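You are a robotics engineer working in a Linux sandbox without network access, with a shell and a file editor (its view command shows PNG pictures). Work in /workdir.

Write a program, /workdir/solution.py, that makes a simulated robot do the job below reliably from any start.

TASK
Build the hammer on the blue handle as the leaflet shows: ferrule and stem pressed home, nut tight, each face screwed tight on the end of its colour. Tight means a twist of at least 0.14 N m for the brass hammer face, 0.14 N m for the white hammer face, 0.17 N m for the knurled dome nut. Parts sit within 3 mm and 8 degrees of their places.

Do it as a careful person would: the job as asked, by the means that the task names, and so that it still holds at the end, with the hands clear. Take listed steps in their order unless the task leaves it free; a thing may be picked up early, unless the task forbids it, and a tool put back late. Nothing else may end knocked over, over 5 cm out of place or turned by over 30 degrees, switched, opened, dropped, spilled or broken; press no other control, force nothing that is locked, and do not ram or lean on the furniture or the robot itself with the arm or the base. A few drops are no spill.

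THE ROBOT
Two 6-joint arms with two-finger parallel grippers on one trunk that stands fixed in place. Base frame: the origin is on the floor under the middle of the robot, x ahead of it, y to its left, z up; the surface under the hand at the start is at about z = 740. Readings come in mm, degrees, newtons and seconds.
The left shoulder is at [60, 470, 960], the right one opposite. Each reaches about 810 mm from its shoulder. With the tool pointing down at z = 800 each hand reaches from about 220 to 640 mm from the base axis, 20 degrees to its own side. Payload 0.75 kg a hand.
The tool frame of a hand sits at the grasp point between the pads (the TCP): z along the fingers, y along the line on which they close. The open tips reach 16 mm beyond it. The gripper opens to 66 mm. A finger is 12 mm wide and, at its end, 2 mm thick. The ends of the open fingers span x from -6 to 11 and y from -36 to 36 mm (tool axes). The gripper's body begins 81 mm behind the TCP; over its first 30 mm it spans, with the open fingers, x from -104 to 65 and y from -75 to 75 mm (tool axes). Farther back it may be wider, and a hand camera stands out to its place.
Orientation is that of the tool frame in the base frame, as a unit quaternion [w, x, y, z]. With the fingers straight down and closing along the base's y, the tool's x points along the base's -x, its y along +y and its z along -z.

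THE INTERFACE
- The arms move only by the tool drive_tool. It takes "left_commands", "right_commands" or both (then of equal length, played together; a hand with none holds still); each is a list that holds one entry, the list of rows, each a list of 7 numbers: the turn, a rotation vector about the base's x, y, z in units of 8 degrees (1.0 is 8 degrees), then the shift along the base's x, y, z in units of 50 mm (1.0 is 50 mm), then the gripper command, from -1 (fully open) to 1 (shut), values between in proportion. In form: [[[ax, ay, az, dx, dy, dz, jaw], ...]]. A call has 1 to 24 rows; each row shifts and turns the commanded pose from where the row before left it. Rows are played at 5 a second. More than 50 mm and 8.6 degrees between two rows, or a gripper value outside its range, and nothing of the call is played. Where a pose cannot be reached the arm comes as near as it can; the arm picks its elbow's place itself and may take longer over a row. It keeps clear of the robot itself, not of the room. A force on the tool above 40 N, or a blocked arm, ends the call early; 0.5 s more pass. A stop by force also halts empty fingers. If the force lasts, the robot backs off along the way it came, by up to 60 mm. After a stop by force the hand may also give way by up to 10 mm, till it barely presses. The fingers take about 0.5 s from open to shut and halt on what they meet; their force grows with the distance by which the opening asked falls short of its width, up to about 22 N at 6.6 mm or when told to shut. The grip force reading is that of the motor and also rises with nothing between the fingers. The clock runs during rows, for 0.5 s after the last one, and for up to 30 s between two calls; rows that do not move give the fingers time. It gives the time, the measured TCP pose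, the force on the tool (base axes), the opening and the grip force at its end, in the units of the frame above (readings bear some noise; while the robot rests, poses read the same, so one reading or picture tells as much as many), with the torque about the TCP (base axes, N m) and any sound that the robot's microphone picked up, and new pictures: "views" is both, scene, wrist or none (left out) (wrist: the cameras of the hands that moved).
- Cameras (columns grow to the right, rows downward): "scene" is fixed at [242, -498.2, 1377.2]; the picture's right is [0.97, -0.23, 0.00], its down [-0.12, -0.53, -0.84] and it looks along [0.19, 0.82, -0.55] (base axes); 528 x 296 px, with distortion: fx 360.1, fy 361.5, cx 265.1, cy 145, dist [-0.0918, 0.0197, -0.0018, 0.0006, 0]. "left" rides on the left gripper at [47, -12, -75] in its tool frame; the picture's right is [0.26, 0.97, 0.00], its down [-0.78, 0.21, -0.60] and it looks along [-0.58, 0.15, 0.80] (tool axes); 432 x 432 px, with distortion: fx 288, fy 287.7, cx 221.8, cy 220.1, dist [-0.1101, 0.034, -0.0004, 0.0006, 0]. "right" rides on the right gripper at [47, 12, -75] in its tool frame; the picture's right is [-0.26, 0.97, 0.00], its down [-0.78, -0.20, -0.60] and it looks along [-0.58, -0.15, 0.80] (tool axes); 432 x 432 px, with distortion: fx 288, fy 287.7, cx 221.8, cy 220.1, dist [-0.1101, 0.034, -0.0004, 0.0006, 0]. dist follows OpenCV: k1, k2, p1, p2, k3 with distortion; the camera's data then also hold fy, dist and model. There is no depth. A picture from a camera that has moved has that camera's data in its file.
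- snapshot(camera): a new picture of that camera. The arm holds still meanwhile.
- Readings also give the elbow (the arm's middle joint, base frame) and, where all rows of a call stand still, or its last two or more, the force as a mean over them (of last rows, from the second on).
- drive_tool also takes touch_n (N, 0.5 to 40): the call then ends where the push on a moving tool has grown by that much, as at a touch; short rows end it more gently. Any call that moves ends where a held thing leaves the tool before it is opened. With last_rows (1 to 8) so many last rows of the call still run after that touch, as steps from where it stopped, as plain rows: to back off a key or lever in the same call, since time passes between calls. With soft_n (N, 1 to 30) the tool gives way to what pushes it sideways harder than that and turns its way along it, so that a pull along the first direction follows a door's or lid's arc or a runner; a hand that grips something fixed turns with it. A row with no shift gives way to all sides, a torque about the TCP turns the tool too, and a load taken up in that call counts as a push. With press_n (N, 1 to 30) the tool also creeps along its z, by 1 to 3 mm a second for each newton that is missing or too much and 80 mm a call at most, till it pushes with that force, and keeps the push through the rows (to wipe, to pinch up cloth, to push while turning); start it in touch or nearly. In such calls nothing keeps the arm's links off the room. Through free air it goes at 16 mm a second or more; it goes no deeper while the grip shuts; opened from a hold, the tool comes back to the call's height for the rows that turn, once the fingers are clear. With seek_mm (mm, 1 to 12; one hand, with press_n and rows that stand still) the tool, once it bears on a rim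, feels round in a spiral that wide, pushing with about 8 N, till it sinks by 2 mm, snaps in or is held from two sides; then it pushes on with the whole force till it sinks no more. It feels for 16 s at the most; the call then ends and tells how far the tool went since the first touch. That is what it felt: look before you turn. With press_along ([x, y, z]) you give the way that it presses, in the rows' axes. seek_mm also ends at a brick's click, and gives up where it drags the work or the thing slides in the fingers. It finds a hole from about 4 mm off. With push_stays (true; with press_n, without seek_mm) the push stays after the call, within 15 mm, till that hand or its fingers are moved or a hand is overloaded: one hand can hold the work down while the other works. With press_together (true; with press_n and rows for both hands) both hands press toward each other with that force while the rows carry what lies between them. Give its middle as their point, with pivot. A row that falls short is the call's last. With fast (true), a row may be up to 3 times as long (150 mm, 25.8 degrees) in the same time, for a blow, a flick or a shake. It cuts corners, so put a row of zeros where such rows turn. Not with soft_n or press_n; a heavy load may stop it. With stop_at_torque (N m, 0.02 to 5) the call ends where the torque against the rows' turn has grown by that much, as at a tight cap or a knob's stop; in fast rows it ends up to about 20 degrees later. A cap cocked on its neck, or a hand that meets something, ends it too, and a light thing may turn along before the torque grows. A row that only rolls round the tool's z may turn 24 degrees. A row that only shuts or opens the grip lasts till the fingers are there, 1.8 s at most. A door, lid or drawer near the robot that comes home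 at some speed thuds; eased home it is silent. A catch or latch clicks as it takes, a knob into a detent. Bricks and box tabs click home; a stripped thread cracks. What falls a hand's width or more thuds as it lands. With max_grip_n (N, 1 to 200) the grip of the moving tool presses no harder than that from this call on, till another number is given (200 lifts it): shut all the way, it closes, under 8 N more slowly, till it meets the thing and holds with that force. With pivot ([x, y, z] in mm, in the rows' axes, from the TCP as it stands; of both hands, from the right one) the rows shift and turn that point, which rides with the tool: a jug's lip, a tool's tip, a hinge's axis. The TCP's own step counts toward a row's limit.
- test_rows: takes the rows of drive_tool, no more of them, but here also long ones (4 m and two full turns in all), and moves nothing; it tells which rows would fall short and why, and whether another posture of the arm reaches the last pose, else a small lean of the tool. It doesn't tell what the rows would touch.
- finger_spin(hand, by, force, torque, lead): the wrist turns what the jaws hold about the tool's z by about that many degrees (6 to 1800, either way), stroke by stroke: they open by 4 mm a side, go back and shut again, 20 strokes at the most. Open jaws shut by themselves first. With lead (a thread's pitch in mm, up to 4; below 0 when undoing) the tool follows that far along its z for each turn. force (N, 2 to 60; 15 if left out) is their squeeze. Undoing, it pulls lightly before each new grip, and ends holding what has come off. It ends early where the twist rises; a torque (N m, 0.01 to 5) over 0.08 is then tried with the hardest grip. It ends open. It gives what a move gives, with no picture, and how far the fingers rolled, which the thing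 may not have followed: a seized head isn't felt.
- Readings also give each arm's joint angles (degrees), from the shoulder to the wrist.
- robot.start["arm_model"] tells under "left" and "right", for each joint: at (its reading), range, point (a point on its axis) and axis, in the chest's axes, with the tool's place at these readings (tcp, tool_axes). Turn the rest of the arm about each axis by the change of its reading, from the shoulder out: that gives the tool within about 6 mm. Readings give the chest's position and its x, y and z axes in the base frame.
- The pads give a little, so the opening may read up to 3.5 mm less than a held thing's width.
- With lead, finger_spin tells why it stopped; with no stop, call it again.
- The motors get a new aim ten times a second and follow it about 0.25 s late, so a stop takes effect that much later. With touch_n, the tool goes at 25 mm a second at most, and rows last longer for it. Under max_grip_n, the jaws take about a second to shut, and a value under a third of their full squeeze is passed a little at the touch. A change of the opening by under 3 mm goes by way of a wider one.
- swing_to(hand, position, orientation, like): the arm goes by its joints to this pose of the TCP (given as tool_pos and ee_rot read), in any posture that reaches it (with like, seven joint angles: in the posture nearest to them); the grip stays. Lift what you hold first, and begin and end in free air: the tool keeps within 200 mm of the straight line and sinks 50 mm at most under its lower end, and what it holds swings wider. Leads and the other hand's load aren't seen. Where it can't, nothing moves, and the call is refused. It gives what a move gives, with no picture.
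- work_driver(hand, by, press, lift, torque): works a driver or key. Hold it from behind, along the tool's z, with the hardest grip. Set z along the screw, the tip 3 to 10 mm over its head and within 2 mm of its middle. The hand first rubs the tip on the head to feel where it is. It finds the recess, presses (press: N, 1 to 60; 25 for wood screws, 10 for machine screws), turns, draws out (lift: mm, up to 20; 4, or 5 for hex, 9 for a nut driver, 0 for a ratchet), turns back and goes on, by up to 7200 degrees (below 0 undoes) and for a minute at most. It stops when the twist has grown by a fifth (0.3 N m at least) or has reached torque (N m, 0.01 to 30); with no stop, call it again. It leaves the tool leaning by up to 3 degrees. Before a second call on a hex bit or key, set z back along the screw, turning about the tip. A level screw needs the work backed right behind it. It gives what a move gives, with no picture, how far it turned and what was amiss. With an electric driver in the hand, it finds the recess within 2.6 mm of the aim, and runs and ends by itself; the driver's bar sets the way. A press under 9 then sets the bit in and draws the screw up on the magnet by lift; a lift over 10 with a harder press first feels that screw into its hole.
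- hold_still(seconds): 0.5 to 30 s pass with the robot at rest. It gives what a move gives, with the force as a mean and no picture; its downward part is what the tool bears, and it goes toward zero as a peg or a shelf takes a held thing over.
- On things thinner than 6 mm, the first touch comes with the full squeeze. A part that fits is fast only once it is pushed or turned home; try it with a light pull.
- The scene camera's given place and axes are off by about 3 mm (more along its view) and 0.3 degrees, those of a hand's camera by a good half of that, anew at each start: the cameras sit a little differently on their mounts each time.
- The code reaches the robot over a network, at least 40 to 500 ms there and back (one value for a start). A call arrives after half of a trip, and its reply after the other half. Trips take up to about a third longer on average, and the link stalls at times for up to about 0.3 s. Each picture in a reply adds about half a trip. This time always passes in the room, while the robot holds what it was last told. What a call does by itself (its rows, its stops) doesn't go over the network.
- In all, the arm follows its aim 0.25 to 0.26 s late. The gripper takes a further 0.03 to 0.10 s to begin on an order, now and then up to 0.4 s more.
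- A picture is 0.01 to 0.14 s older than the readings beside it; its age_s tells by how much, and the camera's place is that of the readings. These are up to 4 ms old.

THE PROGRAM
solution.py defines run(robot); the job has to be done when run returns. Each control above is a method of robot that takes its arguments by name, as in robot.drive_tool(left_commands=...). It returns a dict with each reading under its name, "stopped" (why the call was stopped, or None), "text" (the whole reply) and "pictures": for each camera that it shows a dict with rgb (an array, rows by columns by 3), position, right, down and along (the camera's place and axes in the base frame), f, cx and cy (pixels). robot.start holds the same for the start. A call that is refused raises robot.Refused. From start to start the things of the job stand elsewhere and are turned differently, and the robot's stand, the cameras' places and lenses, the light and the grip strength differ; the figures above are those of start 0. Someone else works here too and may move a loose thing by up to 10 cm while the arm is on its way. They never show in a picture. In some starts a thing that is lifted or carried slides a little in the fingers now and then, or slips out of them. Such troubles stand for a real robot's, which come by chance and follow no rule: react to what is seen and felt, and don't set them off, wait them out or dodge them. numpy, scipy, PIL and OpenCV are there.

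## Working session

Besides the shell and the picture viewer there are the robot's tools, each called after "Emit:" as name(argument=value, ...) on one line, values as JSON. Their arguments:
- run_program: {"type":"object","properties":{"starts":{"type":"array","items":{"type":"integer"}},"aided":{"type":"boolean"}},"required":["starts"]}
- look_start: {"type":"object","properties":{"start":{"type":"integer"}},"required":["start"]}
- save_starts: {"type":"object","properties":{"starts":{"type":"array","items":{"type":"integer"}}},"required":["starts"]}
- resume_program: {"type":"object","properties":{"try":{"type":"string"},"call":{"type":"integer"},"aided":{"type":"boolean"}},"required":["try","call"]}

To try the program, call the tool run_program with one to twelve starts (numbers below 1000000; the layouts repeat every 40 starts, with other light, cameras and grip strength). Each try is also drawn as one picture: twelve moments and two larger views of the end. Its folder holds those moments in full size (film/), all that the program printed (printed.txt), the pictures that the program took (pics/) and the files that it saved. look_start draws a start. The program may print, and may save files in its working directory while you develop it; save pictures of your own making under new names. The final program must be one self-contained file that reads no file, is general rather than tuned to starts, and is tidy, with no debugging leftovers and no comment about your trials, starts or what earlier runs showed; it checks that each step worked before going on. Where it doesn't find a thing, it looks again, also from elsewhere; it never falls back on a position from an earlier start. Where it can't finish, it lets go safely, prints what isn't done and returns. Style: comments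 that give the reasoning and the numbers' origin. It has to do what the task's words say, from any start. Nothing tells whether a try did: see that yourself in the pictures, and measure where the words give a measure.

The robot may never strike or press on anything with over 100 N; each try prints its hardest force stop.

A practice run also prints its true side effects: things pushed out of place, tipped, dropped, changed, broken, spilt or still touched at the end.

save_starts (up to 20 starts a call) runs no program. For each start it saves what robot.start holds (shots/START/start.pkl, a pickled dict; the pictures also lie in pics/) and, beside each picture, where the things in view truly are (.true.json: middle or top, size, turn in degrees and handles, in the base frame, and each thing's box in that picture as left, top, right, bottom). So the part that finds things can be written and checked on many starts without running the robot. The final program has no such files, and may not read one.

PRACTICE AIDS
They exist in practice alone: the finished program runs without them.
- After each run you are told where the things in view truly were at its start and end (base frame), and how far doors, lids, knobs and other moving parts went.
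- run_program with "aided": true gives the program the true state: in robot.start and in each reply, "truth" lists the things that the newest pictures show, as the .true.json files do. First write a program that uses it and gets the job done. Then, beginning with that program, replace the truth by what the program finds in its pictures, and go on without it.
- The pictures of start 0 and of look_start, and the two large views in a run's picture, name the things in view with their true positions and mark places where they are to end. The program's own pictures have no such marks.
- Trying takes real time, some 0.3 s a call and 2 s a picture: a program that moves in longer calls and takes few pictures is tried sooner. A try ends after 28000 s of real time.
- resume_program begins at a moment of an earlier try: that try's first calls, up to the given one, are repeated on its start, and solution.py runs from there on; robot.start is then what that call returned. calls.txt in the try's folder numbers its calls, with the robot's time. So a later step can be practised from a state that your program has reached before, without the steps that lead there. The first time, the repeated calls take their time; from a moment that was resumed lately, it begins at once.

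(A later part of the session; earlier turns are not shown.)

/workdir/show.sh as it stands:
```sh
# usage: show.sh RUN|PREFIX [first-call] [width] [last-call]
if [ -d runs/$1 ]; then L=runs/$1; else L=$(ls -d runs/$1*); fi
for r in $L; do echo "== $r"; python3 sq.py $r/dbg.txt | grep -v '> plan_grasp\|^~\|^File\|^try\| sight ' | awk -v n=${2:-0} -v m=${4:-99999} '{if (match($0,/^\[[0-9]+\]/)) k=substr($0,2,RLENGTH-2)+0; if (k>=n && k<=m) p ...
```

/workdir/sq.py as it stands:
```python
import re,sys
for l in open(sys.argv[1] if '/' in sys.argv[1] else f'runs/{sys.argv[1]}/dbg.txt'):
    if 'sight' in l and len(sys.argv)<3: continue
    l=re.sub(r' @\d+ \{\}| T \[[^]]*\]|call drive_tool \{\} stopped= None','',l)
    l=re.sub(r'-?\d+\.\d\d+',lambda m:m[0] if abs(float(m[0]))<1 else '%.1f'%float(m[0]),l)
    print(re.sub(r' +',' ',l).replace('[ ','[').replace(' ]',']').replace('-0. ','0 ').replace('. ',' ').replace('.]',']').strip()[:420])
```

Emit:
run_program(starts=[17,35,4,9,20,26,31,32,33], aided=true)

```text
start 17: the program ran to its end; ended at 2641 s after 1417 calls; force stops 0; side effects: none; picture: runs/053_start17/film.png
truly, at the start (base frame, mm): copper neck sleeve middle [454.0, 277.0, 771.0], turned 46.0 degrees; black hammer head middle [527.0, -80.0, 775.0], turned 103.0 degrees; hammer ferrule middle [540.0, 173.0, 760.0], turned 36.0 degrees; steel hammer stem middle [352.0, 202.0, 806.0], turned -92.0 degrees; knurled dome nut middle [398.0, 11.0, 763.0], turned 44.0 degrees; brass hammer face middle [430.0, -193.0, 751.0], turned -102.0 degrees; white hammer face middle [418.0, -39.0, 763.0], turned -148.0 degrees; drilled hammer handle middle [485.0, 55.0, 833.0], turned -90.0 degrees; steel holding block middle [485.0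, 55.0, 772.0], turned -90.0 degrees; hammer parts board middle [475.0, 55.0, 761.0], turned -90.0 degrees; orange tin lid middle [400.0, -248.0, 747.0], turned -90.0 degrees; orange tin lid middle [490.0, -248.0, 747.0], turned -90.0 degrees; small wax tin middle [400.0, -335.0, 758.0], turned -90.0 degrees; small wax tin middle [490.0, -335.0, 758.0], turned -90.0 degrees; polish bottle middle [400.0, -415.0, 783.0], turned -90.0 degrees
truly, at the end (base frame, mm): copper neck sleeve middle [483.0, 54.0, 928.0], turned -18.0 degrees; black hammer head middle [483.0, 54.0, 958.0], turned 140.0 degrees; hammer ferrule middle [484.0, 54.0, 901.0], turned 96.0 degrees; steel hammer stem middle [484.0, 54.0, 929.0], turned -158.0 degrees; knurled dome nut middle [484.0, 54.0, 980.0], turned 23.0 degrees; brass hammer face middle [451.0, -144.0, 763.0], turned 106.0 degrees; white hammer face middle [418.0, -39.0, 763.0], turned -148.0 degrees; polish bottle middle [490.0, -415.0, 783.0], turned -90.0 degrees; small wax tin middle [490.0, -335.0, 758.0], turned -90.0 degrees; small wax tin middle [400.0, -335.0, 758.0], turned -90.0 degrees; orange tin lid middle [490.0, -248.0, 747.0], turned -90.0 degrees; orange tin lid middle [400.0, -248.0, 747.0], turned -90.0 degrees; brown polish stand middle [590.0, -356.0, 755.0], turned -90.0 degrees; pink cloth middle [686.0, 434.0, 764.0], its own corners [[691.0, 541.0, 741.0], [680.0, 447.0, 741.0], [624.0, 396.0, 782.0], [670.0, 500.0, 751.0]], 23% lying open; drilled hammer handle middle [484.0, 54.0, 833.0], turned -46.0 degrees
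Trouble: the brass face does not take on its thread
Trouble: the brass face does not take on its thread
Trouble: the brass face does not take on its thread
Trouble: the brass face does not take on its thread
Trouble: the brass face does not take on its thread
Trouble: the brass face does not take on its thread
Trouble: the brass face does not take on its thread
Trouble: the brass face does not take on its thread
Trouble: the brass face does not take on its thread
Trouble: the brass face does not take on its thread
Trouble: stopped in row 8 (right hand): the held thing left the tool; the commanded pose is now the measured one
Trouble: the brass face does not take on its thread
Not done: brass face, white face.
calls 1418 real 3792 cpu 242 rss 393

start 35: the program ran to its end; ended at 1572 s after 882 calls; force stops 0; side effects: none; picture: runs/053_start35/film.png
truly, at the start (base frame, mm): copper neck sleeve middle [359.0, -42.0, 771.0], turned 54.0 degrees; black hammer head middle [527.0, -80.0, 775.0], turned 101.0 degrees; hammer ferrule middle [375.0, 115.0, 760.0], turned 106.0 degrees; steel hammer stem middle [370.0, 59.0, 806.0], turned -68.0 degrees; knurled dome nut middle [362.0, 12.0, 763.0], turned 22.0 degrees; brass hammer face middle [555.0, 140.0, 763.0], turned 84.0 degrees; white hammer face middle [370.0, -137.0, 763.0], turned 29.0 degrees; drilled hammer handle middle [485.0, 55.0, 833.0], turned -90.0 degrees; steel holding block middle [485.0, 55.0, 772.0], turned -90.0 degrees; orange tin lid middle [400.0, -248.0, 747.0], turned -90.0 degrees; hammer parts board middle [475.0, 55.0, 761.0], turned -90.0 degrees; orange tin lid middle [490.0, -248.0, 747.0], turned -90.0 degrees; polish bottle middle [400.0, -415.0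, 783.0], turned -90.0 degrees; small wax tin middle [490.0, -335.0, 758.0], turned -90.0 degrees
truly, at the end (base frame, mm): copper neck sleeve middle [484.0, 55.0, 928.0], turned 53.0 degrees; black hammer head middle [484.0, 55.0, 958.0], turned 95.0 degrees; hammer ferrule middle [484.0, 55.0, 901.0], turned -160.0 degrees; steel hammer stem middle [484.0, 55.0, 929.0], turned 6.0 degrees; knurled dome nut middle [484.0, 55.0, 980.0], turned -107.0 degrees; brass hammer face middle [484.0, 22.0, 958.0], turned -1.0 degrees; white hammer face middle [484.0, 88.0, 958.0], turned -5.0 degrees; polish bottle middle [490.0, -415.0, 783.0], turned -90.0 degrees; small wax tin middle [490.0, -335.0, 758.0], turned -90.0 degrees; yellow duster middle [443.0, 487.0, 761.0], its own corners [[488.0, 379.0, 741.0], [482.0, 458.0, 741.0], [391.0, 576.0, 743.0], [441.0, 396.0, 750.0]], 19% lying open; orange tin lid middle [490.0, -248.0, 747.0], turned -90.0 degrees; orange tin lid middle [400.0, -248.0, 747.0], turned -90.0 degrees; brown polish stand middle [590.0, -356.0, 755.0], turned -90.0 degrees; pink cloth middle [686.0, 434.0, 764.0], its own corners [[691.0, 541.0, 741.0], [680.0, 447.0, 741.0], [624.0, 396.0, 782.0], [670.0, 500.0, 751.0]], 23% lying open; drilled hammer handle middle [484.0, 55.0, 833.0], turned -97.0 degrees; steel holding block middle [484.0, 56.0, 772.0], turned -90.0 degrees
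The hammer is built.
calls 883 real 2365 cpu 116 rss 374

start 4: the program ran to its end; ended at 1142 s after 686 calls; force stops 0; side effects: none; picture: runs/053_start4/film.png
truly, at the start (base frame, mm): copper neck sleeve middle [362.0, -99.0, 771.0], turned -94.0 degrees; black hammer head middle [427.0, -80.0, 775.0], turned 111.0 degrees; hammer ferrule middle [364.0, 242.0, 760.0], turned -102.0 degrees; steel hammer stem middle [461.0, 299.0, 794.0], turned -35.0 degrees; knurled dome nut middle [463.0, 62.0, 763.0], turned 71.0 degrees; brass hammer face middle [451.0, -149.0, 763.0], turned -32.0 degrees; white hammer face middle [274.0, 117.0, 763.0], turned -107.0 degrees; drilled hammer handle middle [385.0, 55.0, 833.0], turned -90.0 degrees; steel holding block middle [385.0, 55.0, 772.0], turned -90.0 degrees; hammer parts board middle [375.0, 55.0, 761.0], turned -90.0 degrees; orange tin lid middle [300.0, -248.0, 747.0], turned -90.0 degrees; orange tin lid middle [390.0, -248.0, 747.0], turned -90.0 degrees; yellow duster middle [342.0, 487.0, 761.0], its own corners [[388.0, 379.0, 741.0], [382.0, 458.0, 741.0], [291.0, 576.0, 743.0], [341.0, 396.0, 750.0]], 19% lying open; small wax tin middle [300.0, -335.0, 758.0], turned -90.0 degrees; small wax tin middle [390.0, -335.0, 758.0], turned -90.0 degrees; hammer leaflet middle [649.0, 58.0, 875.0], turned -88.0 degrees
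truly, at the end (base frame, mm): copper neck sleeve middle [385.0, 55.0, 928.0], turned -51.0 degrees; black hammer head middle [385.0, 55.0, 958.0], turned 95.0 degrees; hammer ferrule middle [385.0, 55.0, 901.0], turned -107.0 degrees; steel hammer stem middle [385.0, 55.0, 929.0], turned -112.0 degrees; knurled dome nut middle [385.0, 55.0, 980.0], turned 76.0 degrees; brass hammer face middle [385.0, 22.0, 958.0], turned 0.0 degrees; white hammer face middle [385.0, 88.0, 958.0], turned 180.0 degrees; brown polish stand middle [490.0, -356.0, 755.0], turned -90.0 degrees; pink cloth middle [586.0, 434.0, 764.0], its own corners [[591.0, 541.0, 741.0], [580.0, 448.0, 741.0], [523.0, 396.0, 782.0], [569.0, 501.0, 751.0]], 23% lying open; yellow duster middle [342.0, 487.0, 761.0], its own corners [[388.0, 379.0, 741.0], [382.0, 458.0, 741.0], [291.0, 576.0, 743.0], [341.0, 396.0, 750.0]], 19% lying open; orange tin lid middle [390.0, -248.0, 747.0], turned -90.0 degrees; drilled hammer handle middle [385.0, 55.0, 833.0], turned -84.0 degrees; square wooden tray middle [680.0, -355.0, 757.0], turned -90.0 degrees
The hammer is built.
calls 687 real 1981 cpu 142 rss 384

start 9: the program ran to its end; ended at 1577 s after 797 calls; force stops 0; side effects: none; picture: runs/053_start9/film.png
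truly, at the start (base frame, mm): copper neck sleeve middle [479.0, 167.0, 771.0], turned 124.0 degrees; black hammer head middle [477.0, -80.0, 775.0], turned 111.0 degrees; hammer ferrule middle [320.0, 245.0, 760.0], turned -34.0 degrees; steel hammer stem middle [519.0, 76.0, 806.0], turned 83.0 degrees; knurled dome nut middle [341.0, 1.0, 763.0], turned 114.0 degrees; brass hammer face middle [276.0, -218.0, 749.0], turned -132.0 degrees; white hammer face middle [407.0, 142.0, 763.0], turned 141.0 degrees; orange t-shirt middle [505.0, -694.0, 752.0], its own corners (two of the hem, then the upper outer ends) [[311.0, -691.0, 745.0], [307.0, -704.0, 765.0], [459.0, -776.0, 759.0], [454.0, -614.0, 759.0]], the middle of its top edge [615.0, -708.0, 759.0], 37% lying open; polish bottle middle [350.0, -415.0, 783.0], turned -90.0 degrees; polish bottle middle [440.0, -415.0, 783.0], turned -90.0 degrees; drilled hammer handle middle [435.0, 55.0, 833.0], turned -90.0 degrees; small wax tin middle [350.0, -335.0, 758.0], turned -90.0 degrees; small wax tin middle [440.0, -335.0, 758.0], turned -90.0 degrees; brown polish stand middle [540.0, -356.0, 755.0], turned -90.0 degrees; steel holding block middle [435.0, 55.0, 772.0], turned -90.0 degrees; hammer parts board middle [425.0, 55.0, 761.0], turned -90.0 degrees
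truly, at the end (base frame, mm): copper neck sleeve middle [434.0, 55.0, 928.0], turned 93.0 degrees; black hammer head middle [433.0, 54.0, 958.0], turned 93.0 degrees; hammer ferrule middle [434.0, 55.0, 901.0], turned 58.0 degrees; steel hammer stem middle [434.0, 55.0, 929.0], turned 66.0 degrees; knurled dome nut middle [434.0, 54.0, 980.0], turned -47.0 degrees; brass hammer face middle [433.0, 21.0, 958.0], turned 179.0 degrees; white hammer face middle [434.0, 87.0, 958.0], turned -1.0 degrees; polish bottle middle [440.0, -415.0, 783.0], turned -90.0 degrees; polish bottle middle [350.0, -415.0, 783.0], turned -90.0 degrees; small wax tin middle [440.0, -335.0, 758.0], turned -90.0 degrees; brown polish stand middle [540.0, -356.0, 755.0], turned -90.0 degrees; small wax tin middle [350.0, -335.0, 758.0], turned -90.0 degrees; yellow duster middle [393.0, 487.0, 761.0], its own corners [[438.0, 379.0, 741.0], [432.0, 458.0, 741.0], [341.0, 576.0, 743.0], [391.0, 396.0, 750.0]], 19% lying open; orange tin lid middle [440.0, -248.0, 747.0], turned -90.0 degrees; pink cloth middle [636.0, 434.0, 764.0], its own corners [[641.0, 541.0, 741.0], [630.0, 447.0, 741.0], [574.0, 396.0, 782.0], [620.0, 500.0, 751.0]], 23% lying open; orange tin lid middle [350.0, -248.0, 747.0], turned -90.0 degrees
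The hammer is built.
calls 798 real 2309 cpu 128 rss 317

start 20: the program ran to its end; ended at 1446 s after 985 calls; force stops 0; side effects: none; picture: runs/053_start20/film.png
truly, at the start (base frame, mm): copper neck sleeve middle [315.0, 58.0, 751.0], turned 85.0 degrees; black hammer head middle [527.0, -80.0, 775.0], turned 104.0 degrees; hammer ferrule middle [441.0, 334.0, 746.0], turned -139.0 degrees; steel hammer stem middle [371.0, 187.0, 806.0], turned 156.0 degrees; knurled dome nut middle [432.0, -213.0, 749.0], turned -68.0 degrees; brass hammer face middle [465.0, -76.0, 763.0], turned -5.0 degrees; white hammer face middle [387.0, 115.0, 763.0], turned -18.0 degrees; drilled hammer handle middle [485.0, 55.0, 833.0], turned -90.0 degrees; orange tin lid middle [404.0, -247.0, 747.0], turned -98.0 degrees; steel holding block middle [485.0, 55.0, 772.0], turned -90.0 degrees; hammer parts board middle [475.0, 55.0, 761.0], turned -90.0 degrees; orange tin lid middle [490.0, -248.0, 747.0], turned -90.0 degrees; small wax tin middle [400.0, -335.0, 758.0], turned -90.0 degrees; yellow duster middle [443.0, 487.0, 761.0], its own corners [[488.0, 379.0, 741.0], [482.0, 458.0, 741.0], [391.0, 576.0, 743.0], [441.0, 396.0, 750.0]], 19% lying open; polish bottle middle [400.0, -415.0, 783.0], turned -90.0 degrees
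truly, at the end (base frame, mm): copper neck sleeve middle [483.0, 54.0, 928.0], turned -178.0 degrees; black hammer head middle [483.0, 54.0, 958.0], turned 87.0 degrees; hammer ferrule middle [483.0, 54.0, 901.0], turned 76.0 degrees; steel hammer stem middle [483.0, 54.0, 929.0], turned 24.0 degrees; knurled dome nut middle [483.0, 54.0, 980.0], turned -162.0 degrees; brass hammer face middle [483.0, 20.0, 958.0], turned -1.0 degrees; white hammer face middle [483.0, 87.0, 958.0], turned -1.0 degrees; polish bottle middle [490.0, -415.0, 783.0], turned -90.0 degrees; polish bottle middle [400.0, -415.0, 783.0], turned -90.0 degrees; small wax tin middle [490.0, -335.0, 758.0], turned -90.0 degrees; small wax tin middle [400.0, -335.0, 758.0], turned -90.0 degrees; yellow duster middle [443.0, 487.0, 761.0], its own corners [[488.0, 379.0, 741.0], [482.0, 458.0, 741.0], [391.0, 576.0, 743.0], [441.0, 396.0, 750.0]], 19% lying open; orange tin lid middle [490.0, -248.0, 747.0], turned -90.0 degrees; orange tin lid middle [404.0, -247.0, 747.0], turned -98.0 degrees; brown polish stand middle [590.0, -356.0, 755.0], turned -90.0 degrees; pink cloth middle [686.0, 434.0, 764.0], its own corners [[691.0, 541.0, 741.0], [680.0, 447.0, 741.0], [624.0, 396.0, 782.0], [670.0, 500.0, 751.0]], 23% lying open
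The hammer is built.
calls 986 real 2320 cpu 170 rss 421

start 26: the program ran to its end; ended at 2996 s after 1517 calls; force stops 0; side effects: none; picture: runs/053_start26/film.png
truly, at the start (base frame, mm): copper neck sleeve middle [354.0, 154.0, 771.0], turned -175.0 degrees; black hammer head middle [527.0, -80.0, 775.0], turned 111.0 degrees; hammer ferrule middle [444.0, 233.0, 760.0], turned 46.0 degrees; steel hammer stem middle [545.0, 258.0, 806.0], turned -151.0 degrees; knurled dome nut middle [399.0, 131.0, 763.0], turned 10.0 degrees; brass hammer face middle [575.0, 6.0, 763.0], turned -73.0 degrees; white hammer face middle [480.0, 153.0, 763.0], turned 98.0 degrees; drilled hammer handle middle [485.0, 55.0, 833.0], turned -90.0 degrees; steel holding block middle [485.0, 55.0, 772.0], turned -90.0 degrees; hammer parts board middle [475.0, 55.0, 761.0], turned -90.0 degrees; orange tin lid middle [400.0, -248.0, 747.0], turned -90.0 degrees; orange tin lid middle [490.0, -248.0, 747.0], turned -90.0 degrees; small wax tin middle [400.0, -335.0, 758.0], turned -90.0 degrees; hammer leaflet middle [721.0, 45.0, 875.0], turned -91.0 degrees; yellow duster middle [443.0, 487.0, 761.0], its own corners [[488.0, 379.0, 741.0], [482.0, 458.0, 741.0], [391.0, 576.0, 743.0], [441.0, 396.0, 750.0]], 19% lying open; small wax tin middle [490.0, -335.0, 758.0], turned -90.0 degrees
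truly, at the end (base frame, mm): copper neck sleeve middle [487.0, 57.0, 928.0], turned 123.0 degrees; black hammer head middle [487.0, 56.0, 958.0], turned 103.0 degrees; hammer ferrule middle [487.0, 57.0, 901.0], turned -103.0 degrees; steel hammer stem middle [487.0, 57.0, 929.0], turned -108.0 degrees; knurled dome nut middle [487.0, 57.0, 980.0], turned -55.0 degrees; brass hammer face middle [490.0, -150.0, 763.0], turned -98.0 degrees; white hammer face middle [480.0, 153.0, 763.0], turned 98.0 degrees; polish bottle middle [490.0, -415.0, 783.0], turned -90.0 degrees; small wax tin middle [490.0, -335.0, 758.0], turned -90.0 degrees; small wax tin middle [400.0, -335.0, 758.0], turned -90.0 degrees; yellow duster middle [443.0, 487.0, 761.0], its own corners [[488.0, 379.0, 741.0], [482.0, 458.0, 741.0], [391.0, 576.0, 743.0], [441.0, 396.0, 750.0]], 19% lying open; brown polish stand middle [590.0, -356.0, 755.0], turned -90.0 degrees; orange tin lid middle [490.0, -248.0, 747.0], turned -90.0 degrees; orange tin lid middle [400.0, -248.0, 747.0], turned -90.0 degrees; drilled hammer handle middle [487.0, 57.0, 833.0], turned -86.0 degrees; pink cloth middle [686.0, 434.0, 764.0], its own corners [[691.0, 541.0, 741.0], [680.0, 447.0, 741.0], [624.0, 396.0, 782.0], [670.0, 500.0, 751.0]], 23% lying open
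Trouble: the ferrule does not go on
Trouble: neither hand can get at the stem
Trouble: the nut does not take on its thread
Trouble: the nut does not take on its thread
Trouble: the nut is no longer in the left hand
Trouble: the nut is no longer in the left hand
Trouble: the right hand stopped 11 mm short of the handle
Trouble: the right hand stopped 10 mm short of the handle
Trouble: the right hand stopped 13 mm short of the handle
Trouble: the right hand stopped 13 mm short of the handle
Trouble: the right hand stopped 11 mm short of the handle
Trouble: the right hand stopped 12 mm short of the handle
Trouble: the right hand stopped 11 mm short of the handle
Trouble: the right hand stopped 12 mm short of the handle
Trouble: the right hand stopped 14 mm short of the brass face
Trouble: the right hand stopped 24 mm short of the brass face
Trouble: the right hand stopped 37 mm short of the brass face
Trouble: the right hand stopped 21 mm short of the brass face
Trouble: the right hand stopped 18 mm short of the brass face
Trouble: the right hand stopped 25 mm short of the brass face
Trouble: the brass face does not take on its thread
Trouble: the brass face does not take on its thread
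Trouble: the right hand stopped 13 mm short of the brass face
Trouble: the right hand stopped 13 mm short of the brass face
Trouble: the right hand stopped 14 mm short of the brass face
Trouble: the right hand stopped 15 mm short of the brass face
Not done: nut, brass face, white face.
calls 1518 real 3437 cpu 251 rss 351

start 31: the program ran to its end; ended at 3573 s after 2165 calls; force stops 0; side effects: none; picture: runs/053_start31/film.png
truly, at the start (base frame, mm): copper neck sleeve middle [314.0, -12.0, 751.0], turned -86.0 degrees; black hammer head middle [527.0, -80.0, 775.0], turned 106.0 degrees; hammer ferrule middle [371.0, -69.0, 760.0], turned -134.0 degrees; steel hammer stem middle [466.0, -54.0, 806.0], turned -96.0 degrees; knurled dome nut middle [413.0, 98.0, 763.0], turned 66.0 degrees; brass hammer face middle [485.0, 172.0, 763.0], turned 176.0 degrees; white hammer face middle [397.0, -2.0, 763.0], turned -131.0 degrees; drilled hammer handle middle [485.0, 55.0, 833.0], turned -90.0 degrees; steel holding block middle [485.0, 55.0, 772.0], turned -90.0 degrees; hammer parts board middle [475.0, 55.0, 761.0], turned -90.0 degrees; orange tin lid middle [400.0, -248.0, 747.0], turned -90.0 degrees; small wax tin middle [400.0, -335.0, 758.0], turned -90.0 degrees; orange tin lid middle [490.0, -248.0, 747.0], turned -90.0 degrees
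truly, at the end (base frame, mm): black hammer head middle [485.0, 54.0, 958.0], turned 80.0 degrees; knurled dome nut middle [485.0, 55.0, 980.0], turned -86.0 degrees; brass hammer face middle [454.0, 178.0, 763.0], turned 163.0 degrees; white hammer face middle [397.0, -2.0, 763.0], turned -131.0 degrees; polish bottle middle [490.0, -415.0, 783.0], turned -90.0 degrees; polish bottle middle [400.0, -415.0, 783.0], turned -90.0 degrees; small wax tin middle [490.0, -335.0, 758.0], turned -90.0 degrees; small wax tin middle [400.0, -335.0, 758.0], turned -90.0 degrees; yellow duster middle [443.0, 487.0, 761.0], its own corners [[488.0, 379.0, 741.0], [482.0, 458.0, 741.0], [391.0, 576.0, 743.0], [441.0, 396.0, 750.0]], 19% lying open; orange tin lid middle [490.0, -248.0, 747.0], turned -90.0 degrees; orange tin lid middle [400.0, -248.0, 747.0], turned -90.0 degrees; brown polish stand middle [590.0, -356.0, 755.0], turned -90.0 degrees; pink cloth middle [686.0, 434.0, 764.0], its own corners [[691.0, 541.0, 741.0], [680.0, 447.0, 741.0], [624.0, 396.0, 782.0], [670.0, 500.0, 751.0]], 23% lying open; drilled hammer handle middle [485.0, 55.0, 833.0], turned -96.0 degrees
Trouble: no hand gets a good grip on the brass face
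Trouble: no hand gets a good grip on the brass face
Trouble: no hand gets a good grip on the brass face
Trouble: no hand gets a good grip on the brass face
Trouble: stopped in row 8 (left hand): the held thing left the tool; the commanded pose is now the measured one
Trouble: no hand gets a good grip on the brass face
Trouble: no hand gets a good grip on the brass face
Trouble: stopped in row 8 (left hand): the held thing left the tool; the commanded pose is now the measured one
Trouble: no hand gets a good grip on the brass face
Trouble: no hand gets a good grip on the brass face
Trouble: no hand gets a good grip on the brass face
Trouble: no hand gets a good grip on the brass face
Not done: brass face, white face.
calls 2166 real 3549 cpu 191 rss 420

start 32: the program ran to its end; ended at 1647 s after 805 calls; force stops 0; side effects: none; picture: runs/053_start32/film.png
truly, at the start (base frame, mm): copper neck sleeve middle [301.0, 244.0, 771.0], turned 103.0 degrees; black hammer head middle [477.0, -30.0, 775.0], turned 110.0 degrees; hammer ferrule middle [353.0, 50.0, 760.0], turned 29.0 degrees; steel hammer stem middle [524.0, -44.0, 806.0], turned 25.0 degrees; knurled dome nut middle [527.0, 40.0, 763.0], turned 156.0 degrees; brass hammer face middle [435.0, -167.0, 749.0], turned 12.0 degrees; white hammer face middle [317.0, -27.0, 763.0], turned -24.0 degrees; drilled hammer handle middle [435.0, 105.0, 833.0], turned -90.0 degrees; steel holding block middle [435.0, 105.0, 772.0], turned -90.0 degrees; hammer parts board middle [425.0, 105.0, 761.0], turned -90.0 degrees; orange tin lid middle [350.0, -198.0, 747.0], turned -90.0 degrees; orange tin lid middle [435.0, -208.0, 747.0], turned -88.0 degrees; small wax tin middle [350.0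, -285.0, 758.0], turned -90.0 degrees; yellow duster middle [393.0, 537.0, 761.0], its own corners [[438.0, 429.0, 741.0], [432.0, 508.0, 741.0], [341.0, 626.0, 743.0], [391.0, 446.0, 750.0]], 19% lying open; hammer leaflet middle [679.0, 98.0, 875.0], turned -90.0 degrees; small wax tin middle [440.0, -285.0, 758.0], turned -90.0 degrees
truly, at the end (base frame, mm): copper neck sleeve middle [434.0, 105.0, 928.0], turned -167.0 degrees; black hammer head middle [434.0, 105.0, 958.0], turned 97.0 degrees; hammer ferrule middle [434.0, 105.0, 901.0], turned 33.0 degrees; steel hammer stem middle [434.0, 105.0, 929.0], turned 6.0 degrees; knurled dome nut middle [434.0, 105.0, 980.0], turned -29.0 degrees; brass hammer face middle [433.0, 72.0, 958.0], turned -1.0 degrees; white hammer face middle [434.0, 139.0, 958.0], turned -1.0 degrees; polish bottle middle [440.0, -365.0, 783.0], turned -90.0 degrees; polish bottle middle [350.0, -365.0, 783.0], turned -90.0 degrees; small wax tin middle [440.0, -285.0, 758.0], turned -90.0 degrees; brown polish stand middle [540.0, -306.0, 755.0], turned -90.0 degrees; small wax tin middle [350.0, -285.0, 758.0], turned -90.0 degrees; drilled hammer handle middle [434.0, 105.0, 833.0], turned -86.0 degrees; orange tin lid middle [435.0, -209.0, 747.0], turned -87.0 degrees; yellow duster middle [393.0, 537.0, 761.0], its own corners [[438.0, 429.0, 741.0], [432.0, 508.0, 741.0], [341.0, 626.0, 743.0], [391.0, 446.0, 750.0]], 19% lying open; orange tin lid middle [350.0, -198.0, 747.0], turned -90.0 degrees
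Trouble: stopped in row 9 (right hand): the held thing left the tool; the commanded pose is now the measured one
The hammer is built.
calls 806 real 2302 cpu 205 rss 424

start 33: the program ran to its end; ended at 1760 s after 1064 calls; force stops 0; side effects: none; picture: runs/053_start33/film.png
truly, at the start (base frame, mm): copper neck sleeve middle [541.0, 169.0, 771.0], turned -101.0 degrees; black hammer head middle [527.0, -80.0, 775.0], turned 108.0 degrees; hammer ferrule middle [412.0, 119.0, 760.0], turned 108.0 degrees; steel hammer stem middle [479.0, 168.0, 806.0], turned -118.0 degrees; knurled dome nut middle [565.0, 121.0, 763.0], turned -57.0 degrees; brass hammer face middle [366.0, -139.0, 763.0], turned -177.0 degrees; white hammer face middle [482.0, -224.0, 755.0], turned 11.0 degrees; drilled hammer handle middle [485.0, 55.0, 833.0], turned -90.0 degrees; orange tin lid middle [400.0, -248.0, 747.0], turned -90.0 degrees; steel holding block middle [485.0, 55.0, 772.0], turned -90.0 degrees; small wax tin middle [400.0, -335.0, 758.0], turned -90.0 degrees; orange tin lid middle [513.0, -245.0, 747.0], turned -84.0 degrees; hammer parts board middle [475.0, 55.0, 761.0], turned -90.0 degrees; small wax tin middle [490.0, -335.0, 758.0], turned -90.0 degrees; polish bottle middle [400.0, -415.0, 783.0], turned -90.0 degrees; polish bottle middle [490.0, -415.0, 783.0], turned -90.0 degrees
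truly, at the end (base frame, mm): copper neck sleeve middle [485.0, 55.0, 928.0], turned -112.0 degrees; black hammer head middle [485.0, 54.0, 958.0], turned 97.0 degrees; hammer ferrule middle [485.0, 55.0, 901.0], turned 91.0 degrees; steel hammer stem middle [485.0, 55.0, 929.0], turned -125.0 degrees; knurled dome nut middle [485.0, 55.0, 980.0], turned -177.0 degrees; brass hammer face middle [485.0, 21.0, 958.0], turned 180.0 degrees; white hammer face middle [485.0, 88.0, 958.0], turned -180.0 degrees; polish bottle middle [490.0, -415.0, 783.0], turned -90.0 degrees; polish bottle middle [400.0, -415.0, 783.0], turned -90.0 degrees; small wax tin middle [490.0, -335.0, 758.0], turned -90.0 degrees; small wax tin middle [400.0, -335.0, 758.0], turned -90.0 degrees; yellow duster middle [443.0, 487.0, 761.0], its own corners [[488.0, 379.0, 741.0], [482.0, 458.0, 741.0], [391.0, 576.0, 743.0], [441.0, 396.0, 750.0]], 19% lying open; brown polish stand middle [590.0, -356.0, 755.0], turned -90.0 degrees; orange tin lid middle [400.0, -248.0, 747.0], turned -90.0 degrees; orange tin lid middle [513.0, -245.0, 747.0], turned -84.0 degrees; drilled hammer handle middle [485.0, 55.0, 833.0], turned -81.0 degrees
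The hammer is built.
calls 1065 real 2710 cpu 169 rss 419
```

```bash
cd /workdir; bash show.sh 053_start17 0 170 | awk '/square_up/{f=1} f' | cut -c1-160 | head -60
```

```text
[471] > square_up left nut t 762
[478] hammer l 521 0.66 [0.02 -0.27 -55.8] [-1.0 -0.61 204.2] TRUTH head [-1 -1 204] tilt
[485] regrip nut gap 0.3 true 0.0 tips [-0.64 -0.76 6.0] lean 14.3 w 22.9 42.2 J6 28.3
[487] hammer l 474 0.66 [-0.14 0.24 -7.5] [0.1 -0.6 204.5] TRUTH head [0 -1 204] tilt
[489] > steady right head nut t 785
[493] hammer r 564 0.68 [0.2 -0.16 -6.8] [-1.4 -2.1 204.5] TRUTH head [-1 -1 204] tilt
[493] > take right head t 792
[500] > tighten left nut t 803
[503] hammer l 509 0.67 [-0.24 -0.11 -3.0] [-1.3 -0.29 204] TRUTH head [-1 0 204] tilt
[508] hammer l 493 0.7 [0.01 -0.06 -3.1] [-0.96 -0.11 204.1] TRUTH head [-1 0 204] tilt
[511] regrip nut gap 0.3 true 0.0 tips [-0.73 0 4.8] lean 13.8 w 23.3 27.8 J6 -35
[527] hammer l 472 0.67 [-0.08 0 -2.2] [-1.4 0.42 203.9] TRUTH head [-1 0 204] tilt
[528] regrip nut gap 0.2 true 0.0 tips [-1.6 0.56 6.2] lean 13.2 w 23.3 27.8 J6 -35
[540] hammer l 466 0.62 [-0.44 -0.38 -1.9] [-2.2 1.0 204.5] TRUTH head [-2 1 204] tilt
[542] regrip nut gap 0.0 true 0.0 tips [-1.6 0.28 4.2] lean 12.1 w 23.7 27.8 J6 -35
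[560] hammer l 475 0.64 [-0.64 -0.54 -0.77] [-2.4 1.2 204.3] TRUTH head [-2 1 204] tilt
[563] regrip nut gap 0.0 true 0.0 tips [-1.1 0.89 5.6] lean 11.6 w 23.7 27.8 J6 -35
[582] hammer l 587 0.71 [0.1 -0.17 -2.1] [-1.4 -0.58 203.9] TRUTH head [-1 -1 204] tilt
[582] gap nut 1.0 sup 0.67 ang 84 nut [-1 -1 226] tilt 0 yaw 22.0
[582] DONE nut
[582] checkpoint 582
[582] > locate brass face t 894
[582] < plan_grasp 0.7 right pitch 0 open 46
[586] seen brass face 126 0.75 [0.3 -0.6 0.1]
[586] > take right brass face t 906
[593] inhand right at [1.3 0.06 10.5] pitch 1.0 w 26.6 92 0.82 centre [-56.2 -250.4 39.6] tilt 1.0 TRUTH brass face [-56 -249 38] tilt 0 yaw -102.0
[596] inspect brass face 109 0.74 [-4.7 -1.7 3.3 0.88 -0.21 -0.01] centre [-6.9 -58.9 205.6] tilt 89.6 yaw -2.8 TRUTH brass face [-6 -60 201] tilt 90 yaw -5.0
[596] > steady left head brass face t 925
[599] hammer l 579 0.71 [0.39 -0.26 -2.0] [-1.1 -1.0 204.1] TRUTH head [-1 -1 204] tilt
[599] > take left head t 930
[604] > start_thread right t 939
[604] > bring right t 939
[606] inhand right at [1.3 0.05 10.4] pitch 1.0 w 26.6 92 0.85 centre [2.1 -65.5 201.7] tilt 90.0 TRUTH brass face [3 -64 202] tilt 91 yaw 10.0
[607] hammer r 309 0.69 [0.93 -0.23 -1.5] [-1.4 -3.7 203.4] TRUTH head [-1 -1 204] tilt
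[615] > first_turn right t 952
[618] > bring right t 959
[622] inhand right at [1.4 0.08 10.3] pitch 1.1 w 26.6 93 0.84 centre [-3.4 -66.1 201.3] tilt 90.8 TRUTH brass face [-3 -65 201] tilt 91 yaw 28.0
[623] hammer r 313 0.74 [1.1 -0.76 -2.1] [-3.1 -4.1 203.4] TRUTH head [-2 -2 204] tilt
[626] > first_turn right t 977
[629] > bring right t 984
[633] inhand right at [0.77 0.09 8.1] pitch 1.0 w 26.6 91 0.81 centre [-6.1 -69.0 201.7] tilt 92.9 TRUTH brass face [-6 -68 202] tilt 94 yaw 56.0
[634] hammer r 293 0.72 [1.0 -0.79 -1.9] [-3.3 -3.8 203.6] TRUTH head [-3 -2 204] tilt
[638] > first_turn right t 1003
[641] TROUBLE the brass face does not take on its thread @ screw_on start_thread
[641] checkpoint 641
[652] inspect brass face 100 0.76 [-4.7 1.2 2.5 0.6 -0.34 0.01] centre [-7.4 -64.1 206.4] tilt 91.4 yaw -2.3 TRUTH brass face [-5 -65 200] tilt 92 yaw 32.0
[652] > steady left head brass face t 1042
[656] hammer l 411 0.77 [0.04 -0.17 -0.04] [-1.5 0.28 203.9] TRUTH head [-2 -1 204] tilt
[656] > take left head t 1052
[663] > start_thread right t 1063
[663] > bring right t 1063
[665] inhand right at [0.78 0.07 8.1] pitch 1.1 w 26.6 92 0.83 centre [-2.4 -62.1 204.1] tilt 90.4 TRUTH brass face [-2 -61 204] tilt 91 yaw 26.0
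[666] hammer r 309 0.7 [0.8 -0.57 -1.8] [-2.2 -2.3 203.1] TRUTH head [-1 -1 204] tilt
[673] > first_turn right t 1074
[676] > bring right t 1081
[679] inhand right at [0.73 0.05 4.4] pitch 3.0 w 26.3 92 0.81 centre [-5.0 -67.5 200.9] tilt 92.6 TRUTH brass face [-4 -66 201] tilt 93 yaw 71.0
[680] hammer r 316 0.7 [0.06 -0.79 -1.4] [-2.9 0.16 203.2] TRUTH head [-2 -1 204] tilt
[684] > first_turn right t 1099
[687] > bring right t 1106
[691] inhand right at [0.73 0.07 4.4] pitch 2.6 w 26.3 93 0.8 centre [-5.7 -61.1 203.8] tilt 89.5 TRUTH brass face [-5 -60 204] tilt 90 yaw 8.0
```

```bash
cd /workdir && bash show.sh 053_start31 0 170 | awk '/DONE nut/{f=1} f' | grep -v "seen\|locate" | cut -c1-160 | head -30; ls runs/053_start31/ck* runs/053_start26/ck* runs/053_start17/ck* | tr '\n' ' ' | sed 's#runs/053_start##g'
```

```text
[664] DONE nut
[664] checkpoint 664
[664] < plan_grasp 3.8 left pitch 0 open 46
[667] > take left brass face t 1131
[673] inhand left at [1.2 -0.02 10.4] pitch 1.6 w 27.2 94 0.84 centre [-2.0 118.1 55.4] tilt 0.7 TRUTH brass face [-2 117 53] tilt 1 yaw 176.0
[673] > put_down left t 1141
[675] inhand left at [1.2 -0.05 10.2] pitch 1.9 w 27.2 93 0.77 centre [-33.0 125.2 53.3] tilt 0.8 TRUTH brass face [-34 125 51] tilt 1 yaw 161.0
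[679] < plan_grasp 3.7 left pitch 0 open 46
[682] > take left brass face t 1158
[691] inhand left at [1.6 0.01 8.6] pitch 1.4 w 27.0 96 0.78 centre [-32.9 122.0 56.4] tilt 1.2 TRUTH brass face [-33 122 54] tilt 0 yaw 161.0
[691] > put_down left t 1171
[693] inhand left at [1.6 0.01 8.6] pitch 1.5 w 27.0 97 0.74 centre [-31.9 123.5 54.7] tilt 0.4 TRUTH brass face [-32 123 53] tilt 1 yaw 162.0
[697] < plan_grasp 3.7 left pitch 0 open 46
[700] > take left brass face t 1186
[708] inhand left at [1.5 0 9.9] pitch 1.6 w 27.0 93 0.77 centre [-34.5 124.1 54.9] tilt 0.7 TRUTH brass face [-35 124 53] tilt 0 yaw 162.0
[708] > put_down left t 1198
[710] inhand left at [1.5 -0.03 9.7] pitch 1.7 w 27.0 92 0.78 centre [-34.2 125.0 53.0] tilt 0.5 TRUTH brass face [-35 124 51] tilt 1 yaw 161.0
[714] < plan_grasp 3.7 left pitch 0 open 46
[717] > take left brass face t 1213
[724] inhand left at [1.7 0.01 9.4] pitch 0.8 w 27.0 91 0.8 centre [-33.5 124.3 56.1] tilt 0.9 TRUTH brass face [-34 124 54] tilt 0 yaw 161.0
[724] > put_down left t 1224
[726] inhand left at [1.7 0 9.3] pitch 0.9 w 27.0 91 0.77 centre [-31.3 123.0 56.4] tilt 0.2 TRUTH brass face [-32 122 54] tilt 1 yaw 163.0
[730] < plan_grasp 3.7 left pitch 0 open 46
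[733] > take left brass face t 1239
[738] inhand left at [2.3 -0.07 10.1] pitch 1.1 w 27.0 91 0.8 centre [-34.5 125.7 55.1] tilt 1.0 TRUTH brass face [-35 125 53] tilt 0 yaw 163.0
[738] > put_down left t 1247
[740] inhand left at [2.4 -0.08 10.1] pitch 1.2 w 27.0 90 0.81 centre [-33.0 124.1 52.6] tilt 0.1 TRUTH brass face [-33 123 51] tilt 1 yaw 162.0
[744] < plan_grasp 3.7 left pitch 0 open 46
[747] > take left brass face t 1262
[753] inhand left at [1.5 -0.02 8.3] pitch 0.9 w 27.0 97 0.76 centre [-32.7 124.2 55.6] tilt 1.0 TRUTH brass face [-33 124 54] tilt 0 yaw 163.0
17/ck1058.pkl 17/ck1106.pkl 17/ck1199.pkl 17/ck1251.pkl 17/ck1288.pkl 17/ck129.pkl 17/ck1404.pkl 17/ck178.pkl 17/ck50.pkl 17/ck582.pkl 17/ck641.pkl 17/ck698.pkl 17/ck74.pkl 17/ck790.pkl 17/ck840.pkl 17/ck926.pkl 17/ck978.pkl 17/ck99.pkl 26/ck1021.pkl 26/ck1054.pkl 26/ck1098.pkl 26/ck110.pkl 26/ck1132.pkl 26/ck1165.pkl 26/ck1201.pkl 26/ck1307.pkl 26/ck1384.pkl 26/ck1425.pkl 26/ck1453.pkl 26/ck1481.pkl 26/ck1515.pkl 26/ck160.pkl 26/ck186.pkl 26/ck242.pkl 26/ck303.pkl 26/ck353.pkl 26/ck41.pkl 26/ck453.pkl 26/ck857.pkl 26/ck877.pkl 26/ck892.pkl 26/ck90.pkl 26/ck906.pkl 26/ck918.pkl 26/ck932.pkl 26/ck944.pkl 26/ck957.pkl 26/ck971.pkl 31/ck101.pkl 31/ck1061.pkl 31/ck1189.pkl 31/ck1231.pkl 31/ck1376.pkl 31/ck1502.pkl 31/ck1621.pkl 31/ck168.pkl 31/ck1774.pkl 31/ck1905.pkl 31/ck2032.pkl 31/ck2164.pkl 31/ck220.pkl 31/ck41.pkl 31/ck664.pkl 31/ck70.pkl 31/ck797.pkl 31/ck924.pkl 
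```

```bash
cd /workdir && rm -f v/*; cat dev/hv.py | head -20; bash show.sh 053_start17 129 200 478 | grep -v "seen\|locate\|regrip\|gap nut" | cut -c1-130 | head -70; python3 dev/hv.py 053_start17 178 582 599 607; ls v
```

```text
from ld import *
P={p.name:p for p in make_parts()}
def overlay(r,n,half=70,zc=170,size=420):
    v=r.view(n);im,pr=virtual(v,np.array([0,0,zc]),half,size)
    for k in r.notes:
        if k['kind']=='hammer' and k['of']==n:
            mem=[(HANDLE,np.eye(4))]+[(P[a].shape,P[a].seat@shift(g*Z)) for a,g in k['members']]
            p=Group(mem).outline(apply(inv(k['pose']),v.eye))[0];dots(im,pr(apply(k['pose'],p)))
    return label(im,f'{r.name} {n}')
if __name__=='__main__':
    r=Run(sys.argv[1]);mont([overlay(r,int(n)) for n in sys.argv[2:]],'/workdir/v/h.png',3,1,0)
== runs/053_start17
[129] hammer l 375 0.62 [0.02 0.05 -0.03] [0.56 -0.43 203.5] TRUTH head [42 -135 21] t
[129] gap sleeve 1.4 sup 0.81 ang 82 sleeve [1 0 174] tilt 0 yaw -62.0
[129] DONE sleeve
[129] checkpoint 129
[129] < plan_grasp 5.6 right pitch 20 open 46
[133] > take right head t 310
[141] inhand right at [3.8 -0.04 7.5] pitch 19.5 w 27.8 256 0.83 centre [37.7 -137.6 52.7] tilt 1.1 TRUTH head [38 -137 52] tilt 8
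[141] > put_down right t 320
[143] inhand right at [2.6 -0.07 10.9] pitch 17.7 w 27.8 255 0.82 centre [-104.9 -146.8 52.3] tilt 1.7 TRUTH head [-104 -146 52] t
[147] < plan_grasp 2.6 left pitch 30 open 46
[152] > take left head t 344
[160] inhand left at [2.9 0.09 7.8] pitch 30.4 w 27.8 232 0.8 centre [-104.2 -140.9 44.8] tilt 1.4 TRUTH head [-104 -141 44] tilt 
[160] > bring left t 355
[164] inhand left at [2.8 0.11 7.9] pitch 31.2 w 27.8 233 0.8 centre [1.5 1.1 262.2] tilt 2.5 TRUTH head [2 1 261] tilt 90 yaw 9.0
[165] hammer l 0 0.0 [0 0 -0.03] [0 0 203.7] TRUTH head [2 1 261] tilt
[168] > pass_ledge left t 371
[169] > pass_ledge left t 373
[172] > press_home left t 378
[178] hammer l 451 0.68 [0.15 -0.17 0.09] [0.68 0.56 204.1] TRUTH head [1 -1 204] tilt
[178] gap head 0.6 sup 0.68 ang 78 head [1 -1 204] tilt 90 yaw 100.0
[178] DONE head
[178] checkpoint 178
[178] < plan_grasp 1.8 left pitch 20 open 42
[178] < plan_grasp 1.8 left pitch 20 open 42
[178] < plan_grasp 1.8 left pitch 20 open 42
[182] > take left nut t 399
[193] inhand left at [2.0 0.35 14.8] pitch 21.1 w 22.9 43 0.9 centre [-89.2 -42.4 52.1] tilt 1.7 TRUTH nut [-89 -43 53] tilt 0 yaw
[197] inspect nut 65 0.96 [0.87 -0.25 -0.05 -0.25 -2.4 -0.1] centre [-0.23 -2.7 257.3] tilt 2.6 yaw 22.6 TRUTH nut [1 -2 256] tilt
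[197] > steady right handle nut t 424
[201] hammer r 323 0.65 [0 -0.1 0.15] [-0.17 -0.24 203.4] TRUTH head [1 -1 204] tilt
[201] > take right handle t 435
[206] > start_thread left t 443
[206] > bring left t 443
[208] inhand left at [1.6 0.53 15.2] pitch 21.1 w 22.9 43 0.81 centre [-0.17 -1.3 256.6] tilt 0.3 TRUTH nut [1 -2 258] tilt 1 yaw 
[209] hammer l 123 0.82 [-0.15 -0.07 0.51] [-0.16 0.51 203.6] TRUTH head [0 0 204] tilt
[214] > first_turn left t 452
[218] > steady right handle nut t 459
[218] > run_down left nut t 459
[222] hammer l 488 0.73 [-0.14 0.15 0.6] [0.14 1.3 203.9] TRUTH head [1 1 204] tilt
[233] hammer l 484 0.7 [-0.45 -0.24 0.5] [-0.54 2.1 204.0] TRUTH head [0 2 204] tilt
[240] hammer l 466 0.7 [-0.54 -0.14 0.12] [-0.84 2.5 203.7] TRUTH head [0 2 204] tilt
[247] hammer l 481 0.73 [-0.79 -0.31 0.19] [-0.89 3.0 203.9] TRUTH head [-1 3 204] tilt
[253] hammer l 480 0.73 [-1.1 -0.54 -0.04] [-1.9 3.6 203.8] TRUTH head [-1 3 204] tilt
[259] hammer l 481 0.71 [-1.4 -0.65 -0.41] [-2.2 4.5 204.1] TRUTH head [-2 4 204] tilt
[269] hammer l 466 0.71 [-1.4 -0.5 -0.15] [-2.0 4.8 203.9] TRUTH head [-1 4 204] tilt
[276] hammer l 478 0.71 [-1.6 -0.56 -0.18] [-2.0 4.9 203.7] TRUTH head [-1 5 204] tilt
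[282] hammer l 483 0.69 [-1.7 -0.57 -0.1] [-2.0 5.4 203.8] TRUTH head [-2 5 204] tilt
[290] hammer l 478 0.71 [-1.6 -0.8 -0.84] [-2.5 5.2 203.7] TRUTH head [-2 5 204] tilt
[299] hammer l 475 0.72 [-1.5 -0.71 -0.76] [-2.7 5.1 203.6] TRUTH head [-2 5 204] tilt
[310] hammer l 482 0.74 [-1.5 -0.69 -1.2] [-2.4 4.9 203.8] TRUTH head [-2 5 204] tilt
[320] hammer l 479 0.7 [-1.5 -0.66 -1.3] [-2.1 5.0 203.7] TRUTH head [-2 5 204] tilt
[328] hammer l 478 0.71 [-1.6 -0.75 -1.6] [-2.5 5.3 204.0] TRUTH head [-2 5 204] tilt
[339] hammer l 465 0.73 [-1.8 -0.63 -0.38] [-2.6 5.5 203.9] TRUTH head [-2 5 204] tilt
[352] hammer l 465 0.74 [-1.5 -0.69 -0.5] [-2.5 4.8 204.1] TRUTH head [-2 5 204] tilt
[364] hammer l 468 0.73 [-1.9 -0.53 -1.7] [-2.7 6.3 204.2] TRUTH head [-2 6 204] tilt
[376] hammer l 466 0.7 [-2.3 -0.5 -2.0] [-3.0 6.7 204.4] TRUTH head [-2 7 204] tilt
[385] hammer l 460 0.69 [-2.2 -0.58 -2.4] [-3.2 7.2 204.4] TRUTH head [-3 7 204] tilt
[396] hammer l 472 0.67 [-2.3 -0.77 -2.9] [-3.5 6.9 204.2] TRUTH head [-3 7 204] tilt
[405] hammer l 463 0.51 [-2.1 -0.5 -2.8] [-3.0 7.0 203.9] TRUTH head [-3 7 204] tilt
[415] hammer l 471 0.5 [-2.2 -0.77 -2.6] [-3.1 6.8 204.4] TRUTH head [-3 7 204] tilt
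[424] hammer l 470 0.68 [-2.1 -1.6 -45.8] [-3.8 7.4 204.5] TRUTH head [-3 8 204] tilt
[431] hammer l 475 0.67 [-2.1 -1.8 -46.1] [-3.5 7.2 204.3] TRUTH head [-3 7 204] tilt
[439] hammer l 476 0.67 [-1.9 -1.8 -49.0] [-3.7 7.5 204.5] TRUTH head [-3 7 204] tilt
[457] hammer l 454 0.68 [-1.7 -1.5 -51.4] [-2.5 6.0 204.3] TRUTH head [-2 6 204] tilt
[465] hammer l 458 0.72 [-1.1 -0.46 -56.5] [-0.44 3.6 204.4] TRUTH head [0 3 204] tilt
[471] > square_up left nut t 762
[478] hammer l 521 0.66 [0.02 -0.27 -55.8] [-1.0 -0.61 204.2] TRUTH head [-1 -1 204] tilt
h.png
```

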